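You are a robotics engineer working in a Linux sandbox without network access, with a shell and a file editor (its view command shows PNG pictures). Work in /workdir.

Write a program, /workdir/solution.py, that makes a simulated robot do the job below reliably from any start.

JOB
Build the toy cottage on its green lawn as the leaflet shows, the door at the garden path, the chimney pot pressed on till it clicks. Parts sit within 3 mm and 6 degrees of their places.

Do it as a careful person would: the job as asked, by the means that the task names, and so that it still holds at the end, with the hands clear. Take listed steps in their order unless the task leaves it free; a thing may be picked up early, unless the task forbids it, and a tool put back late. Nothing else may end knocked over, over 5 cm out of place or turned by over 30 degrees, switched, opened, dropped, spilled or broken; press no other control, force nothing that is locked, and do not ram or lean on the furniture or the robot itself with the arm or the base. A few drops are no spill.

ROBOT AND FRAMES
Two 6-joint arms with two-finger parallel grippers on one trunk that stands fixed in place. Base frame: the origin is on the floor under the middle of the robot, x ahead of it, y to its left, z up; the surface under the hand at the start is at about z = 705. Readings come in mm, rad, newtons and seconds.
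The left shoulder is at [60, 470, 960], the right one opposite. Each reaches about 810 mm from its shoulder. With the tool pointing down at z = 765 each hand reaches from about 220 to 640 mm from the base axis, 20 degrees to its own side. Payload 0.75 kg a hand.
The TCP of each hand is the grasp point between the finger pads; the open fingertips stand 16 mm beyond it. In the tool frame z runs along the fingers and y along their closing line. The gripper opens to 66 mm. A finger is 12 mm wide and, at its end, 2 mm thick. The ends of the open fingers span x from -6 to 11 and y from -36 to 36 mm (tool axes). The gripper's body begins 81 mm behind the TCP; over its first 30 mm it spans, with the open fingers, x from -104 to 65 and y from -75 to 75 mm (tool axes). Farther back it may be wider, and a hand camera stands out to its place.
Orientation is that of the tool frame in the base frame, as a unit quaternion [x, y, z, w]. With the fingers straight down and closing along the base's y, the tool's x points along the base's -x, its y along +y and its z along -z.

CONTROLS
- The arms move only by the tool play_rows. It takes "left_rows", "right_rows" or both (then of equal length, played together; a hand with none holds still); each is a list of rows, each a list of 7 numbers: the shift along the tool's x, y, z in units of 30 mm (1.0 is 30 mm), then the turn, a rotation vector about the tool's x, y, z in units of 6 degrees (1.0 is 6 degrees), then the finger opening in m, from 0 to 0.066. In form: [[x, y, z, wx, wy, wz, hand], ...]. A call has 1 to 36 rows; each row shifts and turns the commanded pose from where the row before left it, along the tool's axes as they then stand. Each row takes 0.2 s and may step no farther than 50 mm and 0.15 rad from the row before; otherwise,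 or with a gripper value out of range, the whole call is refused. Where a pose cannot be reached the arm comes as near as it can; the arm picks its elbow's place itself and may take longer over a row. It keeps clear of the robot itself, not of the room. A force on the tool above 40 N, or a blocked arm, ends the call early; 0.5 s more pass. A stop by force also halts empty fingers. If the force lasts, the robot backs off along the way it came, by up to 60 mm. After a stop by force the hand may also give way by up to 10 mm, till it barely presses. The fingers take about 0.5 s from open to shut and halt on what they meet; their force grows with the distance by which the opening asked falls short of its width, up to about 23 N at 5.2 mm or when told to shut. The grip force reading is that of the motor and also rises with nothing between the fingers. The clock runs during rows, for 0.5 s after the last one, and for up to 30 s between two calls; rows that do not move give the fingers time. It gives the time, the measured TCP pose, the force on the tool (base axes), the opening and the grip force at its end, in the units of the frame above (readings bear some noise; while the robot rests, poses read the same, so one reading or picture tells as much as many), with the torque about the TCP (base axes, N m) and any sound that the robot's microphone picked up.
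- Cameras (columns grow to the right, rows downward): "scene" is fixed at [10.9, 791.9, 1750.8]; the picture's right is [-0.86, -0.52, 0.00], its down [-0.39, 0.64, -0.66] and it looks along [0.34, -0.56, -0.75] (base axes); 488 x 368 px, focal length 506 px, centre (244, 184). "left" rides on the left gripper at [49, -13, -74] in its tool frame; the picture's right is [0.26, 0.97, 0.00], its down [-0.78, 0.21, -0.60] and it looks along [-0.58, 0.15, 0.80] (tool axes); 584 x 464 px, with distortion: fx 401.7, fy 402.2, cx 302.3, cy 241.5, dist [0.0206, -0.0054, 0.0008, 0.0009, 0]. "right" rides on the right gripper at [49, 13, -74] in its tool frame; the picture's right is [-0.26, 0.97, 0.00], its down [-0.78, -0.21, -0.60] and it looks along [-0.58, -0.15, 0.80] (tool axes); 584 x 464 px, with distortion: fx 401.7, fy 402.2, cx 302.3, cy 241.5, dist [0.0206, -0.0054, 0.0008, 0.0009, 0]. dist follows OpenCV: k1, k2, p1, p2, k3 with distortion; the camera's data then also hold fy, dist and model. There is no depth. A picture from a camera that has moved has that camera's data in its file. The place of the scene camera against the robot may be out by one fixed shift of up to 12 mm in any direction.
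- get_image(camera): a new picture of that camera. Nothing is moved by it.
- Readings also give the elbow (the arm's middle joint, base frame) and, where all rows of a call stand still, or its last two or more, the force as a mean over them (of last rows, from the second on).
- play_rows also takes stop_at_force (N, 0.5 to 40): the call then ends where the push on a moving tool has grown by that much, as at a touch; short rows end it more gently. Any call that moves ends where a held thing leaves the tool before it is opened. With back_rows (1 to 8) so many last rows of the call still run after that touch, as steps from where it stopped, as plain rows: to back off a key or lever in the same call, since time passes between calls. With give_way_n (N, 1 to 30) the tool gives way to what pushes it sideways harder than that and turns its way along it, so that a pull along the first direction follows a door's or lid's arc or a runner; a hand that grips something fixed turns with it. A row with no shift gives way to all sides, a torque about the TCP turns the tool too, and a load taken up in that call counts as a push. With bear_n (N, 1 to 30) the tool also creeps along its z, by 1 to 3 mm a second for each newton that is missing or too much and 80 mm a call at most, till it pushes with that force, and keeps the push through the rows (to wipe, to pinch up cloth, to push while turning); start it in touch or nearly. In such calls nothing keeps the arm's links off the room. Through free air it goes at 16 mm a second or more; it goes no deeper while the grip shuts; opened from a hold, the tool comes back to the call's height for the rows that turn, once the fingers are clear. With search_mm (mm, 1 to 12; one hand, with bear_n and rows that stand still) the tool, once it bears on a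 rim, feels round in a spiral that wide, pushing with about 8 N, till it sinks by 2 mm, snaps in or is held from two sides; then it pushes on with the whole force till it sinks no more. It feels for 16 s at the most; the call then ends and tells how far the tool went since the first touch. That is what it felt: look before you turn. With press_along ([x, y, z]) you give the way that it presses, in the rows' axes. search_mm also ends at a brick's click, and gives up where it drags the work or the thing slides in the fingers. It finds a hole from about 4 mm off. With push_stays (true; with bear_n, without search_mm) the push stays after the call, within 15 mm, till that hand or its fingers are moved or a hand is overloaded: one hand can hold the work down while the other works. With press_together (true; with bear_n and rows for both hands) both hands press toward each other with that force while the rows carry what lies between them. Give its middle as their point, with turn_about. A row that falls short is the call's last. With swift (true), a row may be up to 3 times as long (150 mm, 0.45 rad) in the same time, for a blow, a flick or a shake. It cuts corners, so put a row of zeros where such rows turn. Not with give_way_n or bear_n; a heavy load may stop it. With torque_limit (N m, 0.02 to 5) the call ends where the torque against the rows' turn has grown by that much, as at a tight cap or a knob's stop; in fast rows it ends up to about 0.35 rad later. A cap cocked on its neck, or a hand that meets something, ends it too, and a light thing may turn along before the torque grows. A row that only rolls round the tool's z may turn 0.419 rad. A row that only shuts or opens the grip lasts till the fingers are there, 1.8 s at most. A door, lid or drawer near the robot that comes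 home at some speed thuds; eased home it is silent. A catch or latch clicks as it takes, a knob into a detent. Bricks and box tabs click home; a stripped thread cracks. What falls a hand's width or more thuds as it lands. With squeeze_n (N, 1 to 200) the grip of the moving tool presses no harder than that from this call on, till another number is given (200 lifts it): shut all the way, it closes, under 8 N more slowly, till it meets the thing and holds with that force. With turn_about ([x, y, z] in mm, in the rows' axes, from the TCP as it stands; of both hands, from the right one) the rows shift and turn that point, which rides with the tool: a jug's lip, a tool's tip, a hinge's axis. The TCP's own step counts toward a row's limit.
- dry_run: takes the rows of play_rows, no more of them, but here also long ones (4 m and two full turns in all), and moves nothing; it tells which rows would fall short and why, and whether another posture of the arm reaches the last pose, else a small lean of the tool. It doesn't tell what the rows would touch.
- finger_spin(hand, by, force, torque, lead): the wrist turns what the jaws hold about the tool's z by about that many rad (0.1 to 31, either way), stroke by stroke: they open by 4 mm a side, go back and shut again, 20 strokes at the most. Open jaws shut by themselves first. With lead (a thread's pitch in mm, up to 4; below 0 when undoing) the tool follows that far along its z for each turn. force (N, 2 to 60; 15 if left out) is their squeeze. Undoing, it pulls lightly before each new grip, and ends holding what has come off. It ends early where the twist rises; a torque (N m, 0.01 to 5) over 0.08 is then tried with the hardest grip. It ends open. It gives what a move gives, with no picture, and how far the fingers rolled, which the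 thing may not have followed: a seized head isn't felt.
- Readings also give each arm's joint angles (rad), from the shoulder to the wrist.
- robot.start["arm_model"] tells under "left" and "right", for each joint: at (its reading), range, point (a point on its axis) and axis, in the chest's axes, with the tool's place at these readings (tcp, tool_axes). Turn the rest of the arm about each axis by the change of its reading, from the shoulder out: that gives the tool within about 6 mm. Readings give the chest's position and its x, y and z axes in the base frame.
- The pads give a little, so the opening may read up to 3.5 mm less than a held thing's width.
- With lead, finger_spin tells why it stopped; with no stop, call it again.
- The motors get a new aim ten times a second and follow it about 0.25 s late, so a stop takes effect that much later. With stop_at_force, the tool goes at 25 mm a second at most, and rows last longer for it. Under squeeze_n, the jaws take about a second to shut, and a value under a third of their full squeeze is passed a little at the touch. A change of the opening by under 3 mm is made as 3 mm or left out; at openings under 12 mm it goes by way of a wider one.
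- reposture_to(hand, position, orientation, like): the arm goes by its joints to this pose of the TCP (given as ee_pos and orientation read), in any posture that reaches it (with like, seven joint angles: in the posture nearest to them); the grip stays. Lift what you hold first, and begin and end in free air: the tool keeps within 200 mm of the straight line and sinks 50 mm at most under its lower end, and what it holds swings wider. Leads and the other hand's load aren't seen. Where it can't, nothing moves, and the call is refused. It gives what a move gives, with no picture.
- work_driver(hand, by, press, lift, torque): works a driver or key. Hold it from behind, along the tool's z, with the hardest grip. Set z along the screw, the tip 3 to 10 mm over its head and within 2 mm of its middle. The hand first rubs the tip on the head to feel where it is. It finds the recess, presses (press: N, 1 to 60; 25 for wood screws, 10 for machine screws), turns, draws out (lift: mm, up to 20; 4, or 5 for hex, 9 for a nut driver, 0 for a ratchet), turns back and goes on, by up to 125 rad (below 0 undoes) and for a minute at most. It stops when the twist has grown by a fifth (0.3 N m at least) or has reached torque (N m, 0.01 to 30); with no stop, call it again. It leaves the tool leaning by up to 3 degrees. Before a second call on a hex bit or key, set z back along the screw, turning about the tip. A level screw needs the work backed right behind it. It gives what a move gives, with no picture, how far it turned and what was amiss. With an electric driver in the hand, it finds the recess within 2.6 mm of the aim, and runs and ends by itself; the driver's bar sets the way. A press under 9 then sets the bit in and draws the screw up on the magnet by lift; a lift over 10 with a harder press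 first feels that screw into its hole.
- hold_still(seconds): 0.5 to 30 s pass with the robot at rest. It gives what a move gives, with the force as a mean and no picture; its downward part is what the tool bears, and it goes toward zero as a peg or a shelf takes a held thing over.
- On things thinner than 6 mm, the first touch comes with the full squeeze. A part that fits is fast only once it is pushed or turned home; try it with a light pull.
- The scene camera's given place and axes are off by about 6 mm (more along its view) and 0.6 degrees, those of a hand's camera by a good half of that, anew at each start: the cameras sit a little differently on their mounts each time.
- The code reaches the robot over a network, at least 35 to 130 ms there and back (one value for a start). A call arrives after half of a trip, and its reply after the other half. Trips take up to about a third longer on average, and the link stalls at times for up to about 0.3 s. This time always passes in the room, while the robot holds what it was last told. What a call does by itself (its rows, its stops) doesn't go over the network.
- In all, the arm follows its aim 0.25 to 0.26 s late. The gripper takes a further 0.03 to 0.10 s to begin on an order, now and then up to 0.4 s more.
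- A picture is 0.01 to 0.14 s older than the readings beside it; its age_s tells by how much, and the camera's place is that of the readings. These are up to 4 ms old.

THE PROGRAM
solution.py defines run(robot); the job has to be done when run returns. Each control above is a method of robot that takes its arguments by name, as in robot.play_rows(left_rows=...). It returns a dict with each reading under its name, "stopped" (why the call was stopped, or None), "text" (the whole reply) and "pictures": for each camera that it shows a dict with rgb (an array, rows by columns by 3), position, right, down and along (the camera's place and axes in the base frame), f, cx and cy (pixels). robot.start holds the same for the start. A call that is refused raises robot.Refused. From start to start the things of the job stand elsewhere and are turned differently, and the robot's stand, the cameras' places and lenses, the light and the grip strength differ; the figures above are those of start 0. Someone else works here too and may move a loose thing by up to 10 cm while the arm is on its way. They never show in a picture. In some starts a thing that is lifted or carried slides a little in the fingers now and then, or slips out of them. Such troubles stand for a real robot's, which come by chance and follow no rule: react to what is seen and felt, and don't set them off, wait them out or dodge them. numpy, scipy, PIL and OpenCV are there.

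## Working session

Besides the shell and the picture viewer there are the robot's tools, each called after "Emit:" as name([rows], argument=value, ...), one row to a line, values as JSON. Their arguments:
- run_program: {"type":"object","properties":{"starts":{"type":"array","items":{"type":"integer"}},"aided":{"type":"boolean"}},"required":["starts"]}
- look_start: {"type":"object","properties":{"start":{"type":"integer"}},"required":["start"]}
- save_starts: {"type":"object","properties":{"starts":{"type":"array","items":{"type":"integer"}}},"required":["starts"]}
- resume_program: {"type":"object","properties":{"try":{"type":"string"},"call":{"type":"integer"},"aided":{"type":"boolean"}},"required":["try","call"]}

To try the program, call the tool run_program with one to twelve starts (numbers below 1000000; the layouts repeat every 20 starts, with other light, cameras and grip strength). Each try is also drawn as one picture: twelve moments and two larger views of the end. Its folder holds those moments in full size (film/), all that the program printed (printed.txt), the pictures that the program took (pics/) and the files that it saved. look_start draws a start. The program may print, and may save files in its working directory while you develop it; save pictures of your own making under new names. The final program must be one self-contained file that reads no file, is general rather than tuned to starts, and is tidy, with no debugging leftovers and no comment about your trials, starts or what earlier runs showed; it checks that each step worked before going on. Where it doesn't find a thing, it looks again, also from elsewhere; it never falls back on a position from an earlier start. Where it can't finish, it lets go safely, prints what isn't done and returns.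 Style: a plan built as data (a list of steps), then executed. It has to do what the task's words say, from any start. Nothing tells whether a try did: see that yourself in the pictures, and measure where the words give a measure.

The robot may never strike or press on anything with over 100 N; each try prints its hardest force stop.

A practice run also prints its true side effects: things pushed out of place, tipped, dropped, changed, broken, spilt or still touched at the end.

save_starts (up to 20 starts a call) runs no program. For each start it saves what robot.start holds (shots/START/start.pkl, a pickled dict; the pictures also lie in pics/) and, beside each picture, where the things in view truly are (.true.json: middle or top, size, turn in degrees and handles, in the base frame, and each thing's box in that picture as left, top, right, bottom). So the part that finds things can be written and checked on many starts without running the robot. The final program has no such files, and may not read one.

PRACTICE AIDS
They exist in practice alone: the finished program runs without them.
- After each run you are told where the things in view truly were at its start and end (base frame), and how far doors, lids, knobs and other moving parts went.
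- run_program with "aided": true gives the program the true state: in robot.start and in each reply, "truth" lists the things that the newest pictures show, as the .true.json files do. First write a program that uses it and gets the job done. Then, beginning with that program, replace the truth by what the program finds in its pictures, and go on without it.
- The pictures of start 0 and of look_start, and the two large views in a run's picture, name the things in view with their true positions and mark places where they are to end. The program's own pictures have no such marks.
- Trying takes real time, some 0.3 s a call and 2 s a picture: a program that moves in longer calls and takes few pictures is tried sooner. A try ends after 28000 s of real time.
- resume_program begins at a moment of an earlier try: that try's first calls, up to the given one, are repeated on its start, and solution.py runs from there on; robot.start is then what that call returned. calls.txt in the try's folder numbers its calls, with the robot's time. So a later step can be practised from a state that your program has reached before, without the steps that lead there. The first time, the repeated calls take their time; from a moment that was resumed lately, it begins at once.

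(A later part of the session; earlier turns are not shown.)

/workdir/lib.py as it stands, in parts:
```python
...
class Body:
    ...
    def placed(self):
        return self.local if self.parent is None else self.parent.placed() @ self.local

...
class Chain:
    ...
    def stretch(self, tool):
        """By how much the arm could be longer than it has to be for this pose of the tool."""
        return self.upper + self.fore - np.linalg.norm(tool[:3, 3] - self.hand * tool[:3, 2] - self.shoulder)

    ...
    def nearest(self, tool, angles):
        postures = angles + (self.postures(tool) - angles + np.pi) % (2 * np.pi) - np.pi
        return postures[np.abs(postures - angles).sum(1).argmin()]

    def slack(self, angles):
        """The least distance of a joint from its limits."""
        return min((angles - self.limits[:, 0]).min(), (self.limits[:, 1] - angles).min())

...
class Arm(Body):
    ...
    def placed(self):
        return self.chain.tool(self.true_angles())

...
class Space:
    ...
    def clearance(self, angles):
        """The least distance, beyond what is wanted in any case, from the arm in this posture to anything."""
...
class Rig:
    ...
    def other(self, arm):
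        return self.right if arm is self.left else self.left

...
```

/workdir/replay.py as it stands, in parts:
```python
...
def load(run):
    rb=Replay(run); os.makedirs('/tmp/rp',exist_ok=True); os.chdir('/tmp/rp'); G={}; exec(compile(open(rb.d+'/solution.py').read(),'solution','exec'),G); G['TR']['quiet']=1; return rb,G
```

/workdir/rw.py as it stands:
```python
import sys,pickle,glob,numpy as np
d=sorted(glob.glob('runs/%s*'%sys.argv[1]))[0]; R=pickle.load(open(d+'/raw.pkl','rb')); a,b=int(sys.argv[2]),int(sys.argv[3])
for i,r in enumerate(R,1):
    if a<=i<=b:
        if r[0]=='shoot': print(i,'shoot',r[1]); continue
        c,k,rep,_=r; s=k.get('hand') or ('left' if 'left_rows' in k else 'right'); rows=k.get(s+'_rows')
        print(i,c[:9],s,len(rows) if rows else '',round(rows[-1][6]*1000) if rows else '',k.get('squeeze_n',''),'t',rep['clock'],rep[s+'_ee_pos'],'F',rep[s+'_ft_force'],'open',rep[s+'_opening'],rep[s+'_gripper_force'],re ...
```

```bash
cd /workdir && grep -n "TROUBLE\|=====\|entered" runs/039_start200/trace.txt | cut -c1-200 | tail -22; awk '/set the roof on/{f=1} f' runs/039_start200/trace.txt | cut -c1-220 | head -90
```

```text
102:===== stand post 4 in a socket
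121:entered [-0.31 -0.07  7.84 -0.05  0.73  0.04]
126:===== slide in the back wall
149:entered [-0.26  0.51 72.3   0.54 -0.41 -0.12]
157:===== slide in one side wall
207:entered [-1.25 -1.03 72.63 -0.02  0.1   0.03]
215:===== slide in the other side wall
237:entered [ 0.97  0.72 72.79  0.29  0.2  -0.25]
246:===== slide in the door at the path
252:TROUBLE the left arm was stopped: stopped in row 8 (left hand): the held thing left the tool; the commanded pose is now the measured one
280:entered [-0.12  0.47 73.17 -0.13  0.38 -0.35]
288:===== set the roof on
311:entered [0.15 3.95 4.04 0.37 1.64 0.32]
318:TROUBLE the roof is not where it was
329:TROUBLE the left arm finds no free way
331:TROUBLE the left arm finds no free way
351:entered [ 0.72 -1.08  1.68  0.01  0.26  0.1 ]
355:===== find the chimney pot
374:===== set the pot on the chimney
394:entered [-0.53  0.15  2.61  0.59  0.42 -0.45]
402:===== press the pot on till it clicks
403:===== check the cottage
===== set the roof on
pickup right 0.3 [ -6.79   0.    70.45 178.25  -0.    25.05]
  match d156 call 424 right roof 0.99/136 finger 1.00/77 finger 1.00/80
  match d157 call 428 right roof 0.99/150 finger 1.00/77 finger 1.00/80
gripped 27.5 [-0.07 -0.04 -0.5  -0.12  0.18 -0.03]
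  match d158 call 432 right roof 0.94/155 finger 0.95/64 finger 0.98/55
put right 0.2 [   7.41    0.17   70.85    0.23 -163.68   -0.1 ]
vantage [ 1.15  0.3   1.96 -0.73  0.38  1.3 ]
  match d159 call 439 right roof 0.98/155 finger 0.98/64 finger 0.82/55
  match d160 call 440 left lawn 0.93/66 post 0.40/9 post 0.94/54 post 0.50/4 post 0.85/50 yellow panel 0.76/54 roof 0.82/177 finger 0.99/70 finger 0.99/73
  match d161 call 442 right roof 0.98/155 finger 1.00/64 finger 0.82/55
  match d162 call 443 left lawn 0.93/64 post 0.76/41 post 0.90/42 yellow panel 0.59/34 roof 0.75/172 finger 1.00/70 finger 0.99/73
align 0 [2.06 0.86 3.44 0.35 0.48 0.11]
  match d163 call 449 right roof 0.97/154 finger 1.00/64 finger 0.84/55
  match d164 call 450 left lawn 0.94/64 post 0.90/39 post 0.89/43 yellow panel 0.75/12 roof 0.77/171 finger 1.00/70 finger 0.97/73
align 1 [0.22 1.19 0.45 0.12 0.05 0.23]
ease [ 1.78 -1.68  3.24 -0.31 -0.04  0.16] [-0.7 -3.1  5.4]
feel [ 2.1  -2.04  2.71 -0.15 -0.16  0.03] [-8.5 -9.8  4.3]
ease [ 2.93 -1.49  4.   -0.35 -0.3  -0.13] [ 9.9 11.8 10. ]
feel [ 2.82 -1.14  3.4  -0.17 -0.42 -0.02] [0.1 2.7 8.9]
feel [ 2.73  0.19  2.53  0.09 -0.45 -0.01] [ 9.4 10.7 12.3]
  match d165 call 461 right roof 0.45/158 finger 0.95/65 finger 0.85/54
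  match d166 call 462 left lawn 0.97/61 post 0.83/35 post 0.92/36 yellow panel 0.75/12 roof 0.90/177 finger 1.00/70 finger 0.99/73
entered [0.15 3.95 4.04 0.37 1.64 0.32]
  match d167 call 465 left lawn 0.96/62 post 0.82/33 post 0.97/36 yellow panel 0.69/12 roof 0.88/188 finger 0.99/70 finger 0.97/73
  match d168 call 466 right roof 0.99/140 finger 1.00/77 finger 0.79/80
SEATED roof True [-0.5  -0.04  4.02 -4.18  0.27 -0.57] [0.26 0.42 0.3  0.19 0.12 0.23]
  match d169 call 471 right lawn 0.00/13 roof 1.00/187 finger 0.99/70 finger 1.00/70
  match d170 call 471 right roof 1.00/187 finger 0.99/70 finger 1.00/70
SEATED roof True [-0.22 -0.16  3.28 -4.9   0.04 -0.35] [0.91 0.99 1.25 0.29 0.24 0.33]
TROUBLE the roof is not where it was
  match d171 call 473 right finger 1.00/70 finger 0.99/69
  match d172 call 475 right finger 1.00/70 finger 0.99/67
  match d173 call 475 right lawn 0.98/18 roof 1.00/167 finger 1.00/70 finger 1.00/66
   spot lawn 0.72 [435. -13. 716.] [-0.  0.  1.] -101 1.00/185
  match d174 call 475 right lawn 1.00/18 roof 1.00/168 finger 1.00/70 finger 1.00/66
   spot lawn 0.58 [435. -13. 716.] [-0.  0.  1.] -101 1.00/186
  match d175 call 480 right finger 1.00/70 finger 1.00/70
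  match d176 call 481 right roof 1.00/233 finger 1.00/70 finger 1.00/70
  match d177 call 482 right roof 1.00/233 finger 1.00/70 finger 1.00/70
pickup right 0.2 [ -6.79   0.    70.45 178.25  -0.    25.05]
TROUBLE the left arm finds no free way
pickup right 0.2 [ -6.79   0.    70.45 178.25  -0.    25.05]
TROUBLE the left arm finds no free way
pickup right 0.2 [ -6.79   0.    70.45 178.25  -0.    25.05]
  match d178 call 492 right roof 1.00/139 finger 1.00/77 finger 0.84/80
  match d179 call 497 right roof 0.99/146 finger 1.00/77 finger 0.86/80
gripped 27.5 [-0.05 -0.8  -2.27  0.07  0.31  0.01]
  match d180 call 504 right roof 0.97/155 finger 0.98/64 finger 0.88/57
put right 0.0 [   7.37    0.11   72.14   -0.07 -163.63    0.05]
vantage [ 1.19  0.33  1.88 -1.    0.78  0.07]
  match d181 call 509 right roof 0.97/155 finger 0.97/64 finger 0.81/57
  match d182 call 510 left lawn 0.83/67 post 1.00/39 post 0.89/27 post 0.92/39 yellow panel 0.89/34 white panel 1.00/7 roof 0.89/179 finger 1.00/55 finger 0.96/73
  match d183 call 512 right roof 0.97/155 finger 0.97/64 finger 0.84/57
  match d184 call 513 left lawn 1.00/58 post 0.88/31 post 1.00/18 post 0.94/31 yellow panel 0.75/8 white panel 1.00/7 roof 0.90/207 finger 1.00/45 finger 0.97/73
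align 0 [1.3  1.4  3.7  0.44 0.66 0.08]
  match d185 call 516 right roof 0.97/155 finger 0.98/64 finger 0.86/57
  match d186 call 517 left lawn 1.00/61 post 1.00/29 post 1.00/14 post 0.93/29 yellow panel 0.75/8 white panel 1.00/7 roof 0.88/204 finger 1.00/44 finger 1.00/73
align 1 [0.36 0.22 0.38 0.12 0.05 0.05]
ease [-1.48  0.86 -1.87  0.29  0.55  0.09] [18.8 18.9 -3. ]
ease [ 0.7  -1.3   1.77 -0.02  0.23  0.03] [12.  12.8 -5. ]
  match d187 call 523 right roof 0.98/155 finger 0.98/64 finger 0.88/57
  match d188 call 524 left lawn 1.00/64 post 0.96/26 post 1.00/8 post 0.92/24 yellow panel 0.75/8 white panel 1.00/8 roof 0.95/203 finger 0.98/43 finger 1.00/73
entered [ 0.72 -1.08  1.68  0.01  0.26  0.1 ]
  match d189 call 527 left lawn 0.99/66 post 0.93/26 post 1.00/8 post 0.92/25 yellow panel 0.75/8 white panel 1.00/7 roof 0.95/214 finger 0.98/56 finger 1.00/73
  match d190 call 528 right roof 1.00/133 finger 1.00/77 finger 0.81/80
SEATED roof True [ 0.66 -0.75  1.28 -0.23  0.16  0.16] [0.28 0.32 0.34 0.21 0.15 0.17]
===== find the chimney pot
  match d191 call 531 right lawn 1.00/30 post 0.92/12 post 1.00/6 roof 0.94/27 finger 1.00/71 finger 0.96/70
  match d192 call 531 right pot 1.00/16 finger 1.00/71 finger 0.96/70
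   spot pot 0.64 [ 412. -437.  718.] [ 0.2  -0.98  0.05] -78 1.00/16
  match d193 call 531 right pot 1.00/16 finger 1.00/71 finger 0.96/70
   spot pot 0.64 [ 412. -437.  717.] [-0.19  0.98  0.05] 101 1.00/16
  match d194 call 531 right pot 0.92/14 finger 1.00/71 finger 0.96/70
   spot pot 0.60 [ 413. -438.  720.] [ 0. -0.  1.] -11 0.92/14
  match d195 call 531 right pot 0.88/18 finger 1.00/71 finger 0.96/70
   spot pot 0.60 [ 413. -439.  721.] [-0.  0. -1.] 171 0.88/18
  match d196 call 533 right finger 1.00/71 finger 1.00/70
  match d197 call 533 right pot 0.96/46 finger 1.00/71 finger 1.00/70
   spot pot 0.70 [ 410. -434.  721.] [-0.2   0.98  0.05] 101 0.96/46
  match d198 call 533 right pot 0.73/46 finger 1.00/71 finger 1.00/70
   spot pot 0.70 [ 411. -435.  721.] [ 0.23 -0.97  0.04] -76 0.73/46
  match d199 call 533 right pot 0.57/30 finger 1.00/71 finger 1.00/70
   spot pot 0.66 [ 412. -438.  720.] [-0.01  0.   -1.  ] 173 0.57/30
  match d200 call 533 right pot 0.38/38 finger 1.00/71 finger 1.00/70
   spot pot 0.62 [ 410. -437.  721.] [-0.  0.  1.] 2 0.38/38
===== set the pot on the chimney
pickup right 0.4 [-10.29   0.    17.73 169.14  -0.    61.56]
  match d201 call 537 right pot 0.82/21 finger 0.41/75 finger 0.75/80
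  match d202 call 539 right pot 0.77/55 finger 0.50/75 finger 0.63/80
```

```bash
cd /workdir && for f in runs/03[3-9]_start*/trace.txt; do awk -v F=$f '/=====/{s=$0} /^entered/ && s ~ /roof on/ {print F, $0}' $f; done | sed 's/runs\///; s/\/trace.txt//' | cut -c1-100
cat > t84.py <<'E'
from replay import *
rb,G=load('039_start200'); S=G['Space']; _r=S.route
def route(self,first,last):
    try: return _r(self,first,last)
    except G['NoWay']:
        print('call',rb.i,self.arm.name,first.round(2),last.round(2),self.clearance(first),self.clearance(last))
        print(self.arm.chain.tool(first).round(2)); print(self.other.placed().round(2))
        S2=S(self.rig,self.arm,[self.other]); print('without other',S2.clearance(first),S2.clearance(last))
        for s in np.linspace(0,1,21): print('%.2f'%s,'%.1f %.1f'%(self.clearance(first+s*(last-first)),S2.clearance(first+s*(last-first))),self.arm.chain.tool(first+s*(last-first))[:3,3].round(),round(self.arm.chain.stretch(self.arm.chain.tool(first+s*(last-first)))))
        for k in range(8):
            tool=self.arm.chain.tool(first); tool[:3,3]+=(20+25*k)*(G['UP']-0.2*G['unit'](tool[:3,3]-self.arm.chain.shoulder)); b=self.arm.chain.nearest(tool,first)
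            print('up',k,self.clearance(b),self.arm.chain.slack(b),self.arm.chain.stretch(self.arm.chain.tool(b)))
        raise Stop
S.route=route
try: G['run'](rb)
except Stop: pass
E
time python3 t84.py
```

```text
033_start110 entered [-0.16  0.69  1.59  0.29  0.2  -0.07]
033_start111 entered [ 0.73  0.03  1.42  0.13 -0.07 -0.23]
033_start112 entered [ 0.58  0.29  0.27  0.15 -0.    0.14]
034_start113 entered [-0.56 -1.02  1.52 -0.03 -0.01  0.31]
034_start115 entered [-0.24 -0.46  1.39 -0.12 -0.08 -0.12]
034_start116 entered [ 0.92 -1.79  0.94 -0.98  0.01  0.12]
036_start114 entered [-0.6   1.48  1.39  0.1   0.26 -0.34]
036_start116 entered [ 1.74  0.64  2.21  0.17 -0.11 -0.16]
036_start117 entered [-0.51  0.21  0.89  0.27 -0.19 -0.05]
036_start118 entered [0.31 1.49 2.01 0.19 0.02 0.11]
036_start119 entered [-1.09 -0.14  1.66 -0.14  0.02 -0.1 ]
036_start129 entered [-0.05 -0.3   0.67 -0.03 -0.05 -0.17]
036_start133 entered [ 0.23 -0.78  1.51 -0.28 -0.08  0.08]
037_start100 entered [-0.29  0.49  2.05 -0.    0.03 -0.08]
037_start113 entered [ 1.6  -3.03  2.52 -0.32 -0.07  0.33]
038_start129 entered [ 0.29  0.73  1.08  0.14 -0.18 -0.03]
039_start200 entered [0.15 3.95 4.04 0.37 1.64 0.32]
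039_start200 entered [ 0.72 -1.08  1.68  0.01  0.26  0.1 ]
039_start204 entered [-0.24 -1.94  1.34 -0.14  0.09 -0.18]
039_start208 entered [-0.39 -0.04  1.15 -0.04 -0.04  0.18]
039_start209 entered [-0.74 -0.75  0.79  0.03  0.17 -0.04]
039_start211 entered [ 2.24  0.58  1.13  0.03 -0.24  0.39]
039_start212 entered [-0.71  2.34  2.39  0.03  0.   -0.61]
039_start213 entered [-1.93 -0.32  0.67  0.1   0.06  0.19]
039_start215 entered [0.31 0.33 1.24 0.36 0.1  0.16]
039_start217 entered [-1.88  0.9   2.56  0.4   1.72 -0.26]
039_start219 entered [-1.4   1.67  1.09  0.58  0.24 -0.36]
Gave up: (310, 'reposture_to', 'play_rows').
Not done: slide in the other side wall; slide in the door at the path; set the roof on; find the chimney pot; set the pot on the chimney; press the pot on till it clicks; check the cottage
CRASH
real	0m24.901s
user	0m40.268s
sys	0m0.284s
```

```bash
cd /workdir && cat t80.py; python3 rw.py 039_start200 462 494; sed -n 1,400p src/g_z_planner.py
```

```text
from fake import *
exec(open('aid.py').read())
def tilt(T): return np.degrees(np.arccos(-T[2,2]))
def chain_plan(job,p,seat):
    t0=time.time(); c=Planner(job.rig,p,seat).pickup(); t='%s%2d/%.1f'%(c.arm.name[0],tilt(c.tool),c.cost); arm,tool=c.arm,c.tool; ok=True
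    for _ in range(3):
        p.put(arm,inverse(tool),np.zeros(6)); arm.held=p; pl=Planner(job.rig,p,seat)
        d=pl.delivery(arm); r=pl.relay([Hold(0,arm,tool,None)],3,d.cost if d else np.inf); arm.held=None
        if not r: break
        arm,tool=r.taker.arm,r.taker.tool; t+='>%d'%tilt(tool)
    t+=' s%d'%min(arm.chain.stretch(arm.chain.tool(q)) for q in d.postures) if d else ' NONE'
    if time.time()-t0>4: t+=' %.0fs'%(time.time()-t0)
    return t
if __name__=='__main__':
  for seed in map(int,sys.argv[1:]):
    n=seed%20; r=np.random.default_rng(seed); job=aid_setup(Fake(n)); out=[]; b=Builder(job)
    if seed>=20:
        for t,yaw in ((job.lawn,180),(job.rack,5),(job.roof,180),(job.pot,180)):
            m=pose(t.middle()); t.local=shift(*r.uniform(-12,12,2))@m@spin(z=r.uniform(-yaw,yaw)*DEG)@inverse(m)@t.local
    for st in make_plan(job,b):
        if st.action!=b.fit: continue
        p,base,seats,_=st.arguments
        if not p.known(): continue
        free=[seat for seat in seats if all(gap(seat, other.local)[0] > 10 for other in base.family()[1:])]
        s=max(free, key=lambda seat: np.linalg.norm((base.placed() @ seat)[:3, 3] - p.middle()))
        try: out.append('%-14s'%chain_plan(job,p,base.placed()@s))
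        except Trouble: out.append('  -- NONE    ')
        p.put(base,s,np.zeros(6))
    print('%2d'%seed,np.round(job.lawn.middle()[:2]),'|'.join(out),flush=True)
462 shoot left
463 play_rows right 3 38 200 t 503.1 [434.1, -8.6, 876.6] F [-7.2, -7.5, -1.4] open 37.9 0.0  
464 play_rows right 8 38  t 505.3 [432.3, -8.2, 924.6] F [-3.2, -3.3, -8.2] open 37.9 0.1  
465 shoot left
466 shoot right
467 reposture right    t 507.2 [424.3, -84.2, 1263.7] F [11.9, 11.0, 12.2] open 37.9 0.1  
468 reposture right    t 508.3 [427.2, -10.8, 1085.2] F [-0.3, -1.1, 2.3] open 37.9 0.1  
469 reposture right    t 509.3 [435.1, -1.0, 1021.5] F [4.3, 2.1, 6.2] open 37.9 0.0  
470 play_rows right 3 66 200 t 510.7 [434.2, -0.4, 1018.0] F [4.8, 5.0, 5.5] open 65.9 0.1  
471 shoot right
472 reposture right    t 511.8 [438.8, -1.2, 1034.2] F [-1.6, -0.8, -7.7] open 65.9 0.1  
473 shoot right
474 reposture right    t 513.0 [453.3, 12.3, 1032.7] F [-14.3, -16.0, -6.6] open 65.9 0.1  
475 shoot right
476 reposture right    t 515.6 [441.5, -1.1, 1120.7] F [-4.1, -1.8, -9.0] open 65.9 0.1  
477 reposture right    t 516.8 [406.6, -101.3, 1296.3] F [12.6, 9.1, 15.3] open 65.9 0.1  
478 reposture right    t 518.2 [403.3, -216.2, 1403.9] F [9.1, 5.9, 15.0] open 65.9 0.0  
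479 reposture right    t 519.8 [438.5, -1.6, 954.2] F [3.7, 2.7, 5.7] open 65.9 0.0  
480 shoot right
481 shoot right
482 shoot right
483 play_rows right 3 40 200 t 521.9 [438.3, -1.6, 951.7] F [0.4, -0.5, 3.4] open 39.8 0.1  
484 reposture left    t 531.9 [260.3, 234.8, 1302.6] F [-0.1, -1.7, -7.2] open 65.6 0.1  
485 reposture left    t 533.1 [320.5, 140.3, 1211.6] F [-1.8, 10.5, -7.0] open 65.6 0.0  
486 reposture left    t 534.5 [455.5, 291.1, 1077.5] F [-8.0, 5.8, -3.2] open 65.6 0.0  
487 reposture left    t 535.5 [369.3, 351.2, 1013.2] F [10.2, -7.3, 1.4] open 65.6 0.0  
488 reposture left    t 536.6 [368.0, 303.6, 964.7] F [-9.5, 5.6, -1.8] open 65.6 0.1  
489 reposture left    t 538.0 [334.2, 404.0, 1071.0] F [1.3, -0.2, -7.1] open 65.6 0.0  
490 reposture left    t 539.0 [346.2, 401.5, 1012.4] F [1.3, 1.3, 6.0] open 65.6 0.0  
491 reposture right    t 540.4 [429.9, -9.2, 924.6] F [-13.2, -17.7, -3.2] open 39.8 0.1  
492 shoot right
493 play_rows right 5 40  t 542.1 [430.5, -9.2, 898.9] F [3.8, 4.3, 5.6] open 39.8 0.1  
494 play_rows right 3 40  t 543.3 [430.3, -9.1, 899.0] F [7.5, 9.3, -2.7] open 39.8 0.1  


# ---------------------------------------------------------------- choosing how to carry a part

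Hold = namedtuple("Hold", "cost arm tool postures")
Relay = namedtuple("Relay", "cost giver meeting taker")
LIFT = 50.0


def cheapest(options):
    return min(filter(None, options), key=lambda option: option.cost, default=None)


class Planner:
    """Chooses the hands and the grasps that get a part to its seat. A hold's tool is a pose on the part."""

    def __init__(self, rig, part, seat):
        self.rig, self.part, self.seat = rig, part, seat
        self.rooms = {}

    def holds(self, arm, placed, tool, height, care=1.0):
        """The ways to come straight down from that height with this grasp, whatever may be in the way."""
        result = []
        for twin in self.part.twins:
            for bottom, bottom_cost in arm.postures(placed @ twin @ tool, care):
                result += [Hold((bottom_cost + top_cost) / 2, arm, twin @ tool, np.linspace(top, bottom, 3))
                           for top, top_cost in arm.postures(shift(z=height) @ placed @ twin @ tool, care)
                           if np.abs(top - bottom).max() < 1.0]
        return result

    def pickups(self, arm, grasp):
        height = LIFT + max(0.0, self.part.shape.high[2] - 15 - grasp.tool[2, 3])
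        return [hold._replace(cost=0.6 * hold.cost + 0.3 * grasp.cost)
                for hold in self.holds(arm, self.part.placed(), grasp.tool, height)]

    def deliveries(self, arm, grasp):
        return [hold._replace(cost=hold.cost + 0.7 * grasp.cost)
                for hold in self.holds(arm, self.seat, grasp.tool, self.part.hover)]

    def roomy(self, hold, least=0.5):
        """The hold, at a higher cost if the hand has little room; None if it has less than the least."""
        key = hold.postures.tobytes()
        if key not in self.rooms:
            openings = self.part.width - 1, self.part.width + 12
            space = Space(self.rig, hold.arm, [self.rig.other(hold.arm), self.part], openings)
            self.rooms[key] = space.clearance(hold.postures[2])
            if self.rooms[key] > least:
                self.rooms[key] = min(self.rooms[key], *map(space.clearance, hold.postures[:2]))
        room = self.rooms[key]
        return hold._replace(cost=hold.cost + max(0.0, 1 - room / 4)) if room > least else None

    def delivery(self, arm):
        """The best way to the seat with the part as the arm holds it, which may use up some of the planned room."""
        holds = [hold._replace(cost=hold.cost + 0.05 * np.abs(hold.postures[0] - arm.angles).sum())
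                 for hold in self.holds(arm, self.seat, inverse(self.part.local), self.part.hover, 0.5)]
        return cheapest(self.roomy(hold, -1.0) for hold in holds)

    def pickup(self):
        """The best hold by which to take the part, to be seated by the same hand or else by the other one."""
        pairs, takes = [], []
        for arm, grasp in itertools.product(self.rig.arms, self.part.grasps):
            pickups = self.pickups(arm, grasp)
            takes += pickups
            pairs += [(take.cost + put.cost + 0.05 * np.abs(put.postures[0] - take.postures[0]).sum(), take, put)
                      for put in (self.deliveries(arm, grasp) if pickups else ()) for take in pickups]
        best = Hold(np.inf, None, None, None)
        for cost, take, put in sorted(pairs, key=lambda pair: pair[0]):
            if cost < best.cost and self.roomy(take) and self.roomy(put):
                cost += self.roomy(take).cost - take.cost + self.roomy(put).cost - put.cost
                best = cheapest([best, take._replace(cost=cost)])
        relay = self.relay(takes, 7.0, best.cost)
        if relay:
            return relay.giver._replace(cost=relay.cost)
        if best.arm is None:
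            raise Trouble(f"no hand reaches both the {self.part.name} and its place")
        return best

    def relay(self, takes, margin, limit):
        """The best way to hand the part over from one of these holds, if it costs less than the limit."""
        takes = [take._replace(cost=take.cost + self.part.handover) for take in takes
                 if take.cost + self.part.handover < limit]
        puts = {arm: [put for grasp in self.part.grasps for put in self.deliveries(arm, grasp)]
                for arm in {self.rig.other(take.arm) for take in takes}}
        pairs = [(take.cost + put.cost, take, put, twin @ put.tool) for take in takes
                 for put in puts[self.rig.other(take.arm)] if take.cost + put.cost < limit
                 for twin in self.part.twins if take.tool[:3, 2] @ twin[:3, :3] @ put.tool[:3, 2] < 0.45]
        relays = []
        for cost, take, put, tool in sorted(pairs, key=lambda pair: pair[0]):
            if len(relays) < 6 and self.side_by_side(take, tool, margin) and self.roomy(put) \
                    and (take.arm.held or self.roomy(take)):
                relay = self.meeting(take, tool)
                relays.append(relay and relay._replace(cost=cost + relay.cost))
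        return cheapest(relay for relay in relays if relay and relay.cost < limit)

    def side_by_side(self, take, tool, margin):
        """Whether the other hand has room on the part at this tool pose."""
        pieces, between = take.arm.pieces(self.part.width + 12), inverse(take.tool) @ tool
        return np.linalg.norm(between[:3, 3]) > 12 and all(
            one.distance(other, inverse(local) @ between @ other_local, 30) > margin + spare + other_spare
            for (one, local, spare), (other, other_local, other_spare) in itertools.product(pieces[::-1], repeat=2))

    def meeting(self, take, tool):
        """The best place for two hands to hold the part at once, between the shoulders."""
        giver, taker = take.arm, self.rig.other(take.arm)
        along = unit(take.tool[:3, 2] + tool[:3, 2])
        across = unit(tool[:3, 2] - take.tool[:3, 2]) * np.sign(giver.chain.shoulder[1])
        middle = pose((take.tool[:3, 3] + tool[:3, 3]) / 2, np.column_stack([np.cross(across, along), across, along]))
        relays = []
        for x, y, roll, pitch in itertools.product((320, 380), (-50, 0, 50), (-20, 0, 20), (0, 20, 40)):
            placed = shift(x, y, 960) @ spin(x=roll * DEG) @ DOWNWARD @ spin(y=-pitch * DEG) @ inverse(middle)
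            relays += [Relay((giver_cost + taker_cost) / 2, take, giving, Hold(0.0, taker, tool, [taking]))
                       for giving, giver_cost in giver.postures(placed @ take.tool)
                       for taking, taker_cost in taker.postures(placed @ tool @ shift(z=-LIFT))]
        return cheapest(relays)
```

```bash
cd /workdir && cat src/e_arm.py
```

```text
# ---------------------------------------------------------------- the arms

class Chain:
    """The joints of one arm: waist, shoulder, elbow, forearm roll, wrist pitch and wrist roll."""

    JOINTS = [0, 1, 3, 4, 5, 6]
    THICKNESS = 42.0

    def __init__(self, model, chest):
        self.signs = np.where([1, 0, 0, 1, 0, 1], -np.sign(model["axis"][0][2]), 1)
        points, angles = np.array(model["point"])[self.JOINTS], self.own(model["at"])
        self.limits = np.array(model["range"])[self.JOINTS]
        self.shoulder = points[1] + chest
        upper = about_z(angles[0]) @ (points[2] - points[1])
        self.bend = np.arctan2(upper[0], upper[2]) - angles[1]
        self.upper, self.fore, self.hand = np.linalg.norm([upper, points[4] - points[2], model["tcp"] - points[4]],
                                                          axis=1)

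    def own(self, readings):
        """The six joint angles, counted the same way on both arms."""
        return np.array(readings)[self.JOINTS] * self.signs

    def links(self, angles):
        """The tool's pose, and a point on the axis of each joint and that axis."""
        waist = about_z(-angles[0])
        fore = waist @ about_y(angles[1] + angles[2])
        hand = fore @ about_z(-angles[3]) @ about_y(angles[4])
        elbow = self.shoulder + self.upper * (waist @ about_y(angles[1] + self.bend))[:, 2]
        wrist = elbow + self.fore * fore[:, 2]
        return (pose(wrist + self.hand * hand[:, 2], hand @ about_z(-angles[5])),
                np.array([self.shoulder, self.shoulder, elbow, wrist, wrist, wrist]),
                np.array([-UP, waist[:, 1], waist[:, 1], -fore[:, 2], hand[:, 1], -hand[:, 2]]))

    def tool(self, angles):
        return self.links(angles)[0]

    def beads(self, angles):
        """Points along the upper arm and the forearm."""
        _, points, _ = self.links(angles)
        return np.vstack([np.linspace(points[1], points[2], 4)[2:], np.linspace(points[2], points[3], 7)[1:]])

    def rates(self, angles, frame):
        """The twist of the hand, in this frame, for a turn of each joint."""
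        _, points, axes = self.links(angles)
        return adjoint(inverse(frame)) @ np.hstack([np.cross(points, axes), axes]).T

    def stretch(self, tool):
        """By how much the arm could be longer than it has to be for this pose of the tool."""
        return self.upper + self.fore - np.linalg.norm(tool[:3, 3] - self.hand * tool[:3, 2] - self.shoulder)

    def postures(self, tool):
        """The joint angles for a pose of the tool, with the wrist bent one way and the other."""
        wrist = tool[:3, 3] - self.hand * tool[:3, 2] - self.shoulder
        span = min(np.linalg.norm(wrist), self.upper + self.fore - 1e-6)
        slope, waist = np.arctan2(np.hypot(*wrist[:2]), wrist[2]), -np.arctan2(wrist[1], wrist[0])
        upper, fore = (np.arccos(np.clip((span ** 2 + a ** 2 - b ** 2) / (2 * span * a), -1, 1))
                       for a, b in ((self.upper, self.fore), (self.fore, self.upper)))
        shoulder = slope - upper - self.bend
        rest = (about_z(-waist) @ about_y(slope + fore)).T @ tool[:3, :3]
        return np.array([(waist, shoulder, slope + fore - shoulder, -np.arctan2(way * rest[1, 2], way * rest[0, 2]),
                          way * np.arccos(np.clip(rest[2, 2], -1, 1)), -np.arctan2(way * rest[2, 1], -way * rest[2, 0]))
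                         for way in (1, -1)])

    def nearest(self, tool, angles):
        postures = angles + (self.postures(tool) - angles + np.pi) % (2 * np.pi) - np.pi
        return postures[np.abs(postures - angles).sum(1).argmin()]

    def slack(self, angles):
        """The least distance of a joint from its limits."""
        return min((angles - self.limits[:, 0]).min(), (self.limits[:, 1] - angles).min())

    def awkwardness(self, angles):
        """Grows near a straight elbow, a straight wrist and the joints' limits, and with a twisted forearm."""
        straight = max(0.0, 1 - self.stretch(self.tool(angles)) / 40)
        return (3 * straight ** 2 + 2 * max(0.0, 1 - abs(angles[4]) / 0.6) ** 2
                + 2 * max(0.0, 1 - self.slack(angles) / 0.35) ** 2 + 0.25 * angles[3] ** 2 + 0.3 * (angles[4] < 0))

    def loads(self, angles):
        """About how hard the arm's weight turns each joint, as a share of the most."""
        tool, points, axes = self.links(angles)
        weights = np.array([points[2], points[3], tool[:3, 3] - 110 * tool[:3, 2] - 8 * tool[:3, 0]])
        borne = np.array([[1, 1, 1], [1, 1, 1], [0, 1, 1], [0, 0, 1], [0, 0, 1], [0, 0, 1]])
        levers = (np.cross(weights - points[:, None], -UP) * axes[:, None]).sum(2)
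        return (levers * borne).sum(1) / (1, 1500, 700, 90, 90, 90)


class Arm(Body):
    """One arm, as the pose of its tool. Its state is the error of its joint readings.

    That error has a fixed part, a part that grows with the load, and a part that wanders as the joints move.
    """

    FIXED = np.array([15, 20, 20, 45, 25, 25]) * 1e-3
    LOADED = np.array([0, 12, 12, 12, 12, 0]) * 1e-3
    WANDERING = np.array([2.5, 2.5, 2.5, 4, 4, 4]) * 1e-3
    WANDERING_SPAN = 0.4
    LAG = np.array([[2, -3, 0, 3, 1, 3], [-2, -5, -5, -3, -4, -3]]) * 1e-3
    LAG_LOADED = np.array([[0, -2, 0, -3, -3, 0], [0, -48, -6, -3, -3, 0]]) * 1e-3
    COMPLIANCE = np.array([4.5, 3.5, 2.5, 6, 4, 6]) * 1e-6

    def __init__(self, world, side, start):
        super().__init__(world, side, None, np.zeros(18), np.r_[self.FIXED, self.LOADED, self.WANDERING], palm_shape())
        self.chain = Chain(start["arm_model"][side], np.array(start["chest position"]))
        self.angles = self.chain.own(start[f"{side}_joint angles"])
        self.opening, self.force = 0.0, np.zeros(3)
        self.tints = []
        self.picture = self.develop(start["pictures"][side])
        self.mounts = [inverse(self.reported(start)) @ self.picture.given]
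        self.camera = Body(world, "camera", self, self.mounts[0], np.r_[2.5, 2.5, 3.5, np.full(3, 0.4 * DEG)])
        self.fingers = [Body(world, "finger", self, np.eye(4), spreads(0.1, 0.1, 0.05, 0.05), finger_shape(way))
                        for way in (1, -1)]
        self.read(start)
        self.aim, self.asked = self.angles, 66.0
        self.learnt, self.drift = np.zeros((2, 6)), np.zeros(6)
        self.held = None

    def develop(self, data):
        """Makes a picture ready. The first few ones tell the camera's colour cast and brightness."""
        picture = Picture(data)
        tint = picture.wood_tint() if len(self.tints) < 5 else None
        if tint is not None:
            self.tints.append(tint)
        if self.tints:
            picture.tint = np.median(self.tints, 0)
        return picture

    def reported(self, reply):
        return pose(reply[f"{self.name}_ee_pos"], Rotation.from_quat(reply[f"{self.name}_orientation"]).as_matrix())

    def read(self, reply):
        angles = self.chain.own(reply[f"{self.name}_joint angles"])
        tool = self.chain.tool(angles)
        weights = 1 / np.repeat([0.12, 1.1e-3], 3)
        rates = self.chain.rates(angles, tool) * weights[:, None]
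        miss = to_twist(inverse(tool) @ self.reported(reply)) * weights
        self.take_in(angles + np.linalg.solve(rates.T @ rates + np.eye(6) / 0.6e-3 ** 2, rates.T @ miss))
        opening = reply[f"{self.name}_opening"]
        for way, finger in zip((1, -1), self.fingers):
            finger.local = shift(y=way * (opening - self.opening) / 2) @ finger.local
        self.opening, self.force = opening, np.array(reply[f"{self.name}_ft_force"])

    def expose(self, data):
        """Takes in a new picture, whose camera place tells where the joints have crept since the last reading."""
        self.picture = self.develop(data)
        self.mounts.append(inverse(self.chain.tool(self.angles)) @ self.picture.given)
        first = self.mounts[0]
        mount = first @ from_twist(np.median([to_twist(inverse(first) @ mount) for mount in self.mounts[-15:]], 0))
        self.take_in(self.chain.nearest(self.picture.given @ inverse(mount), self.angles))

    def take_in(self, angles):
        """Takes in a new reading of the joints."""
        kept = np.exp(-np.linalg.norm(angles - self.angles) / self.WANDERING_SPAN)
        slot = slice(self.slot.start + 12, self.slot.stop)
        self.world.covariance[slot] *= kept
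        self.world.covariance[:, slot] *= kept
        self.world.covariance[slot, slot] += np.diag((1 - kept ** 2) * self.WANDERING ** 2)
        self.local = self.local * np.repeat([1, 1, kept], 6)
        self.angles, self.load = angles, self.chain.loads(angles)

    def pieces(self, *openings):
        """The shapes of the hand at these openings, each with its pose on the tool and the room that it wants."""
        return [(self.shape, np.eye(4), 4.0)] + [(finger.shape, shift(y=way * opening / 2), 0.0) for opening in openings
                                                 for way, finger in zip((1, -1), self.fingers)]

    def true_angles(self):
        return self.angles + self.local[:6] + self.local[6:12] * self.load + self.local[12:]

    def error_at(self, angles):
        """What the true angles will exceed the readings by, in about this posture."""
        kept = np.exp(-np.linalg.norm(angles - self.true_angles()) / self.WANDERING_SPAN)
        return self.local[:6] + self.local[6:12] * self.chain.loads(angles) + kept * self.local[12:]

    @contextmanager
    def imagined(self, posture):
        """Has the arm stand in this posture, in thought."""
        angles = self.angles
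        self.angles = angles + posture - self.true_angles()
        try:
            yield
        finally:
            self.angles = angles

    def postures(self, tool, care=1.0):
        """The postures that give this pose of the tool and leave the joints room, each with its awkwardness."""
        if self.chain.stretch(tool) < 8 * care:
            return []
        return [(posture, self.chain.awkwardness(posture)) for posture in self.chain.postures(tool)
                if self.chain.slack(posture) > 0.1 * care and abs(posture[4]) > 0.25 * care]

    def lags(self, angles):
        """How far the command has to lie beyond a joint to move it forward, and to move it back."""
        return self.LAG + self.LAG_LOADED * self.chain.loads(angles) + self.learnt + self.drift

    def learn(self, before):
        """Corrects the lags by how far the joints stayed behind their command on their way from these angles."""
        forward, back = surplus = np.clip(self.aim - self.angles - self.lags(self.angles), -0.01, 0.01)
        went_forward = (self.angles - before > 1.5e-3) | (forward > 0)
        went_back = ((self.angles - before < -1.5e-3) | (back < 0)) & ~went_forward
        surplus = surplus * (went_forward, went_back)
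        self.learnt += 0.1 * surplus
        self.drift += 0.35 * surplus.sum(0)

    def placed(self):
        return self.chain.tool(self.true_angles())

    def response(self):
        twists = self.chain.rates(self.true_angles(), np.eye(4))
        result = np.zeros((6, len(self.world.covariance)))
        result[:, self.slot] = np.hstack([twists, twists * self.load, twists])
        return result

    def correct(self, error):
        self.local = self.local + error
```

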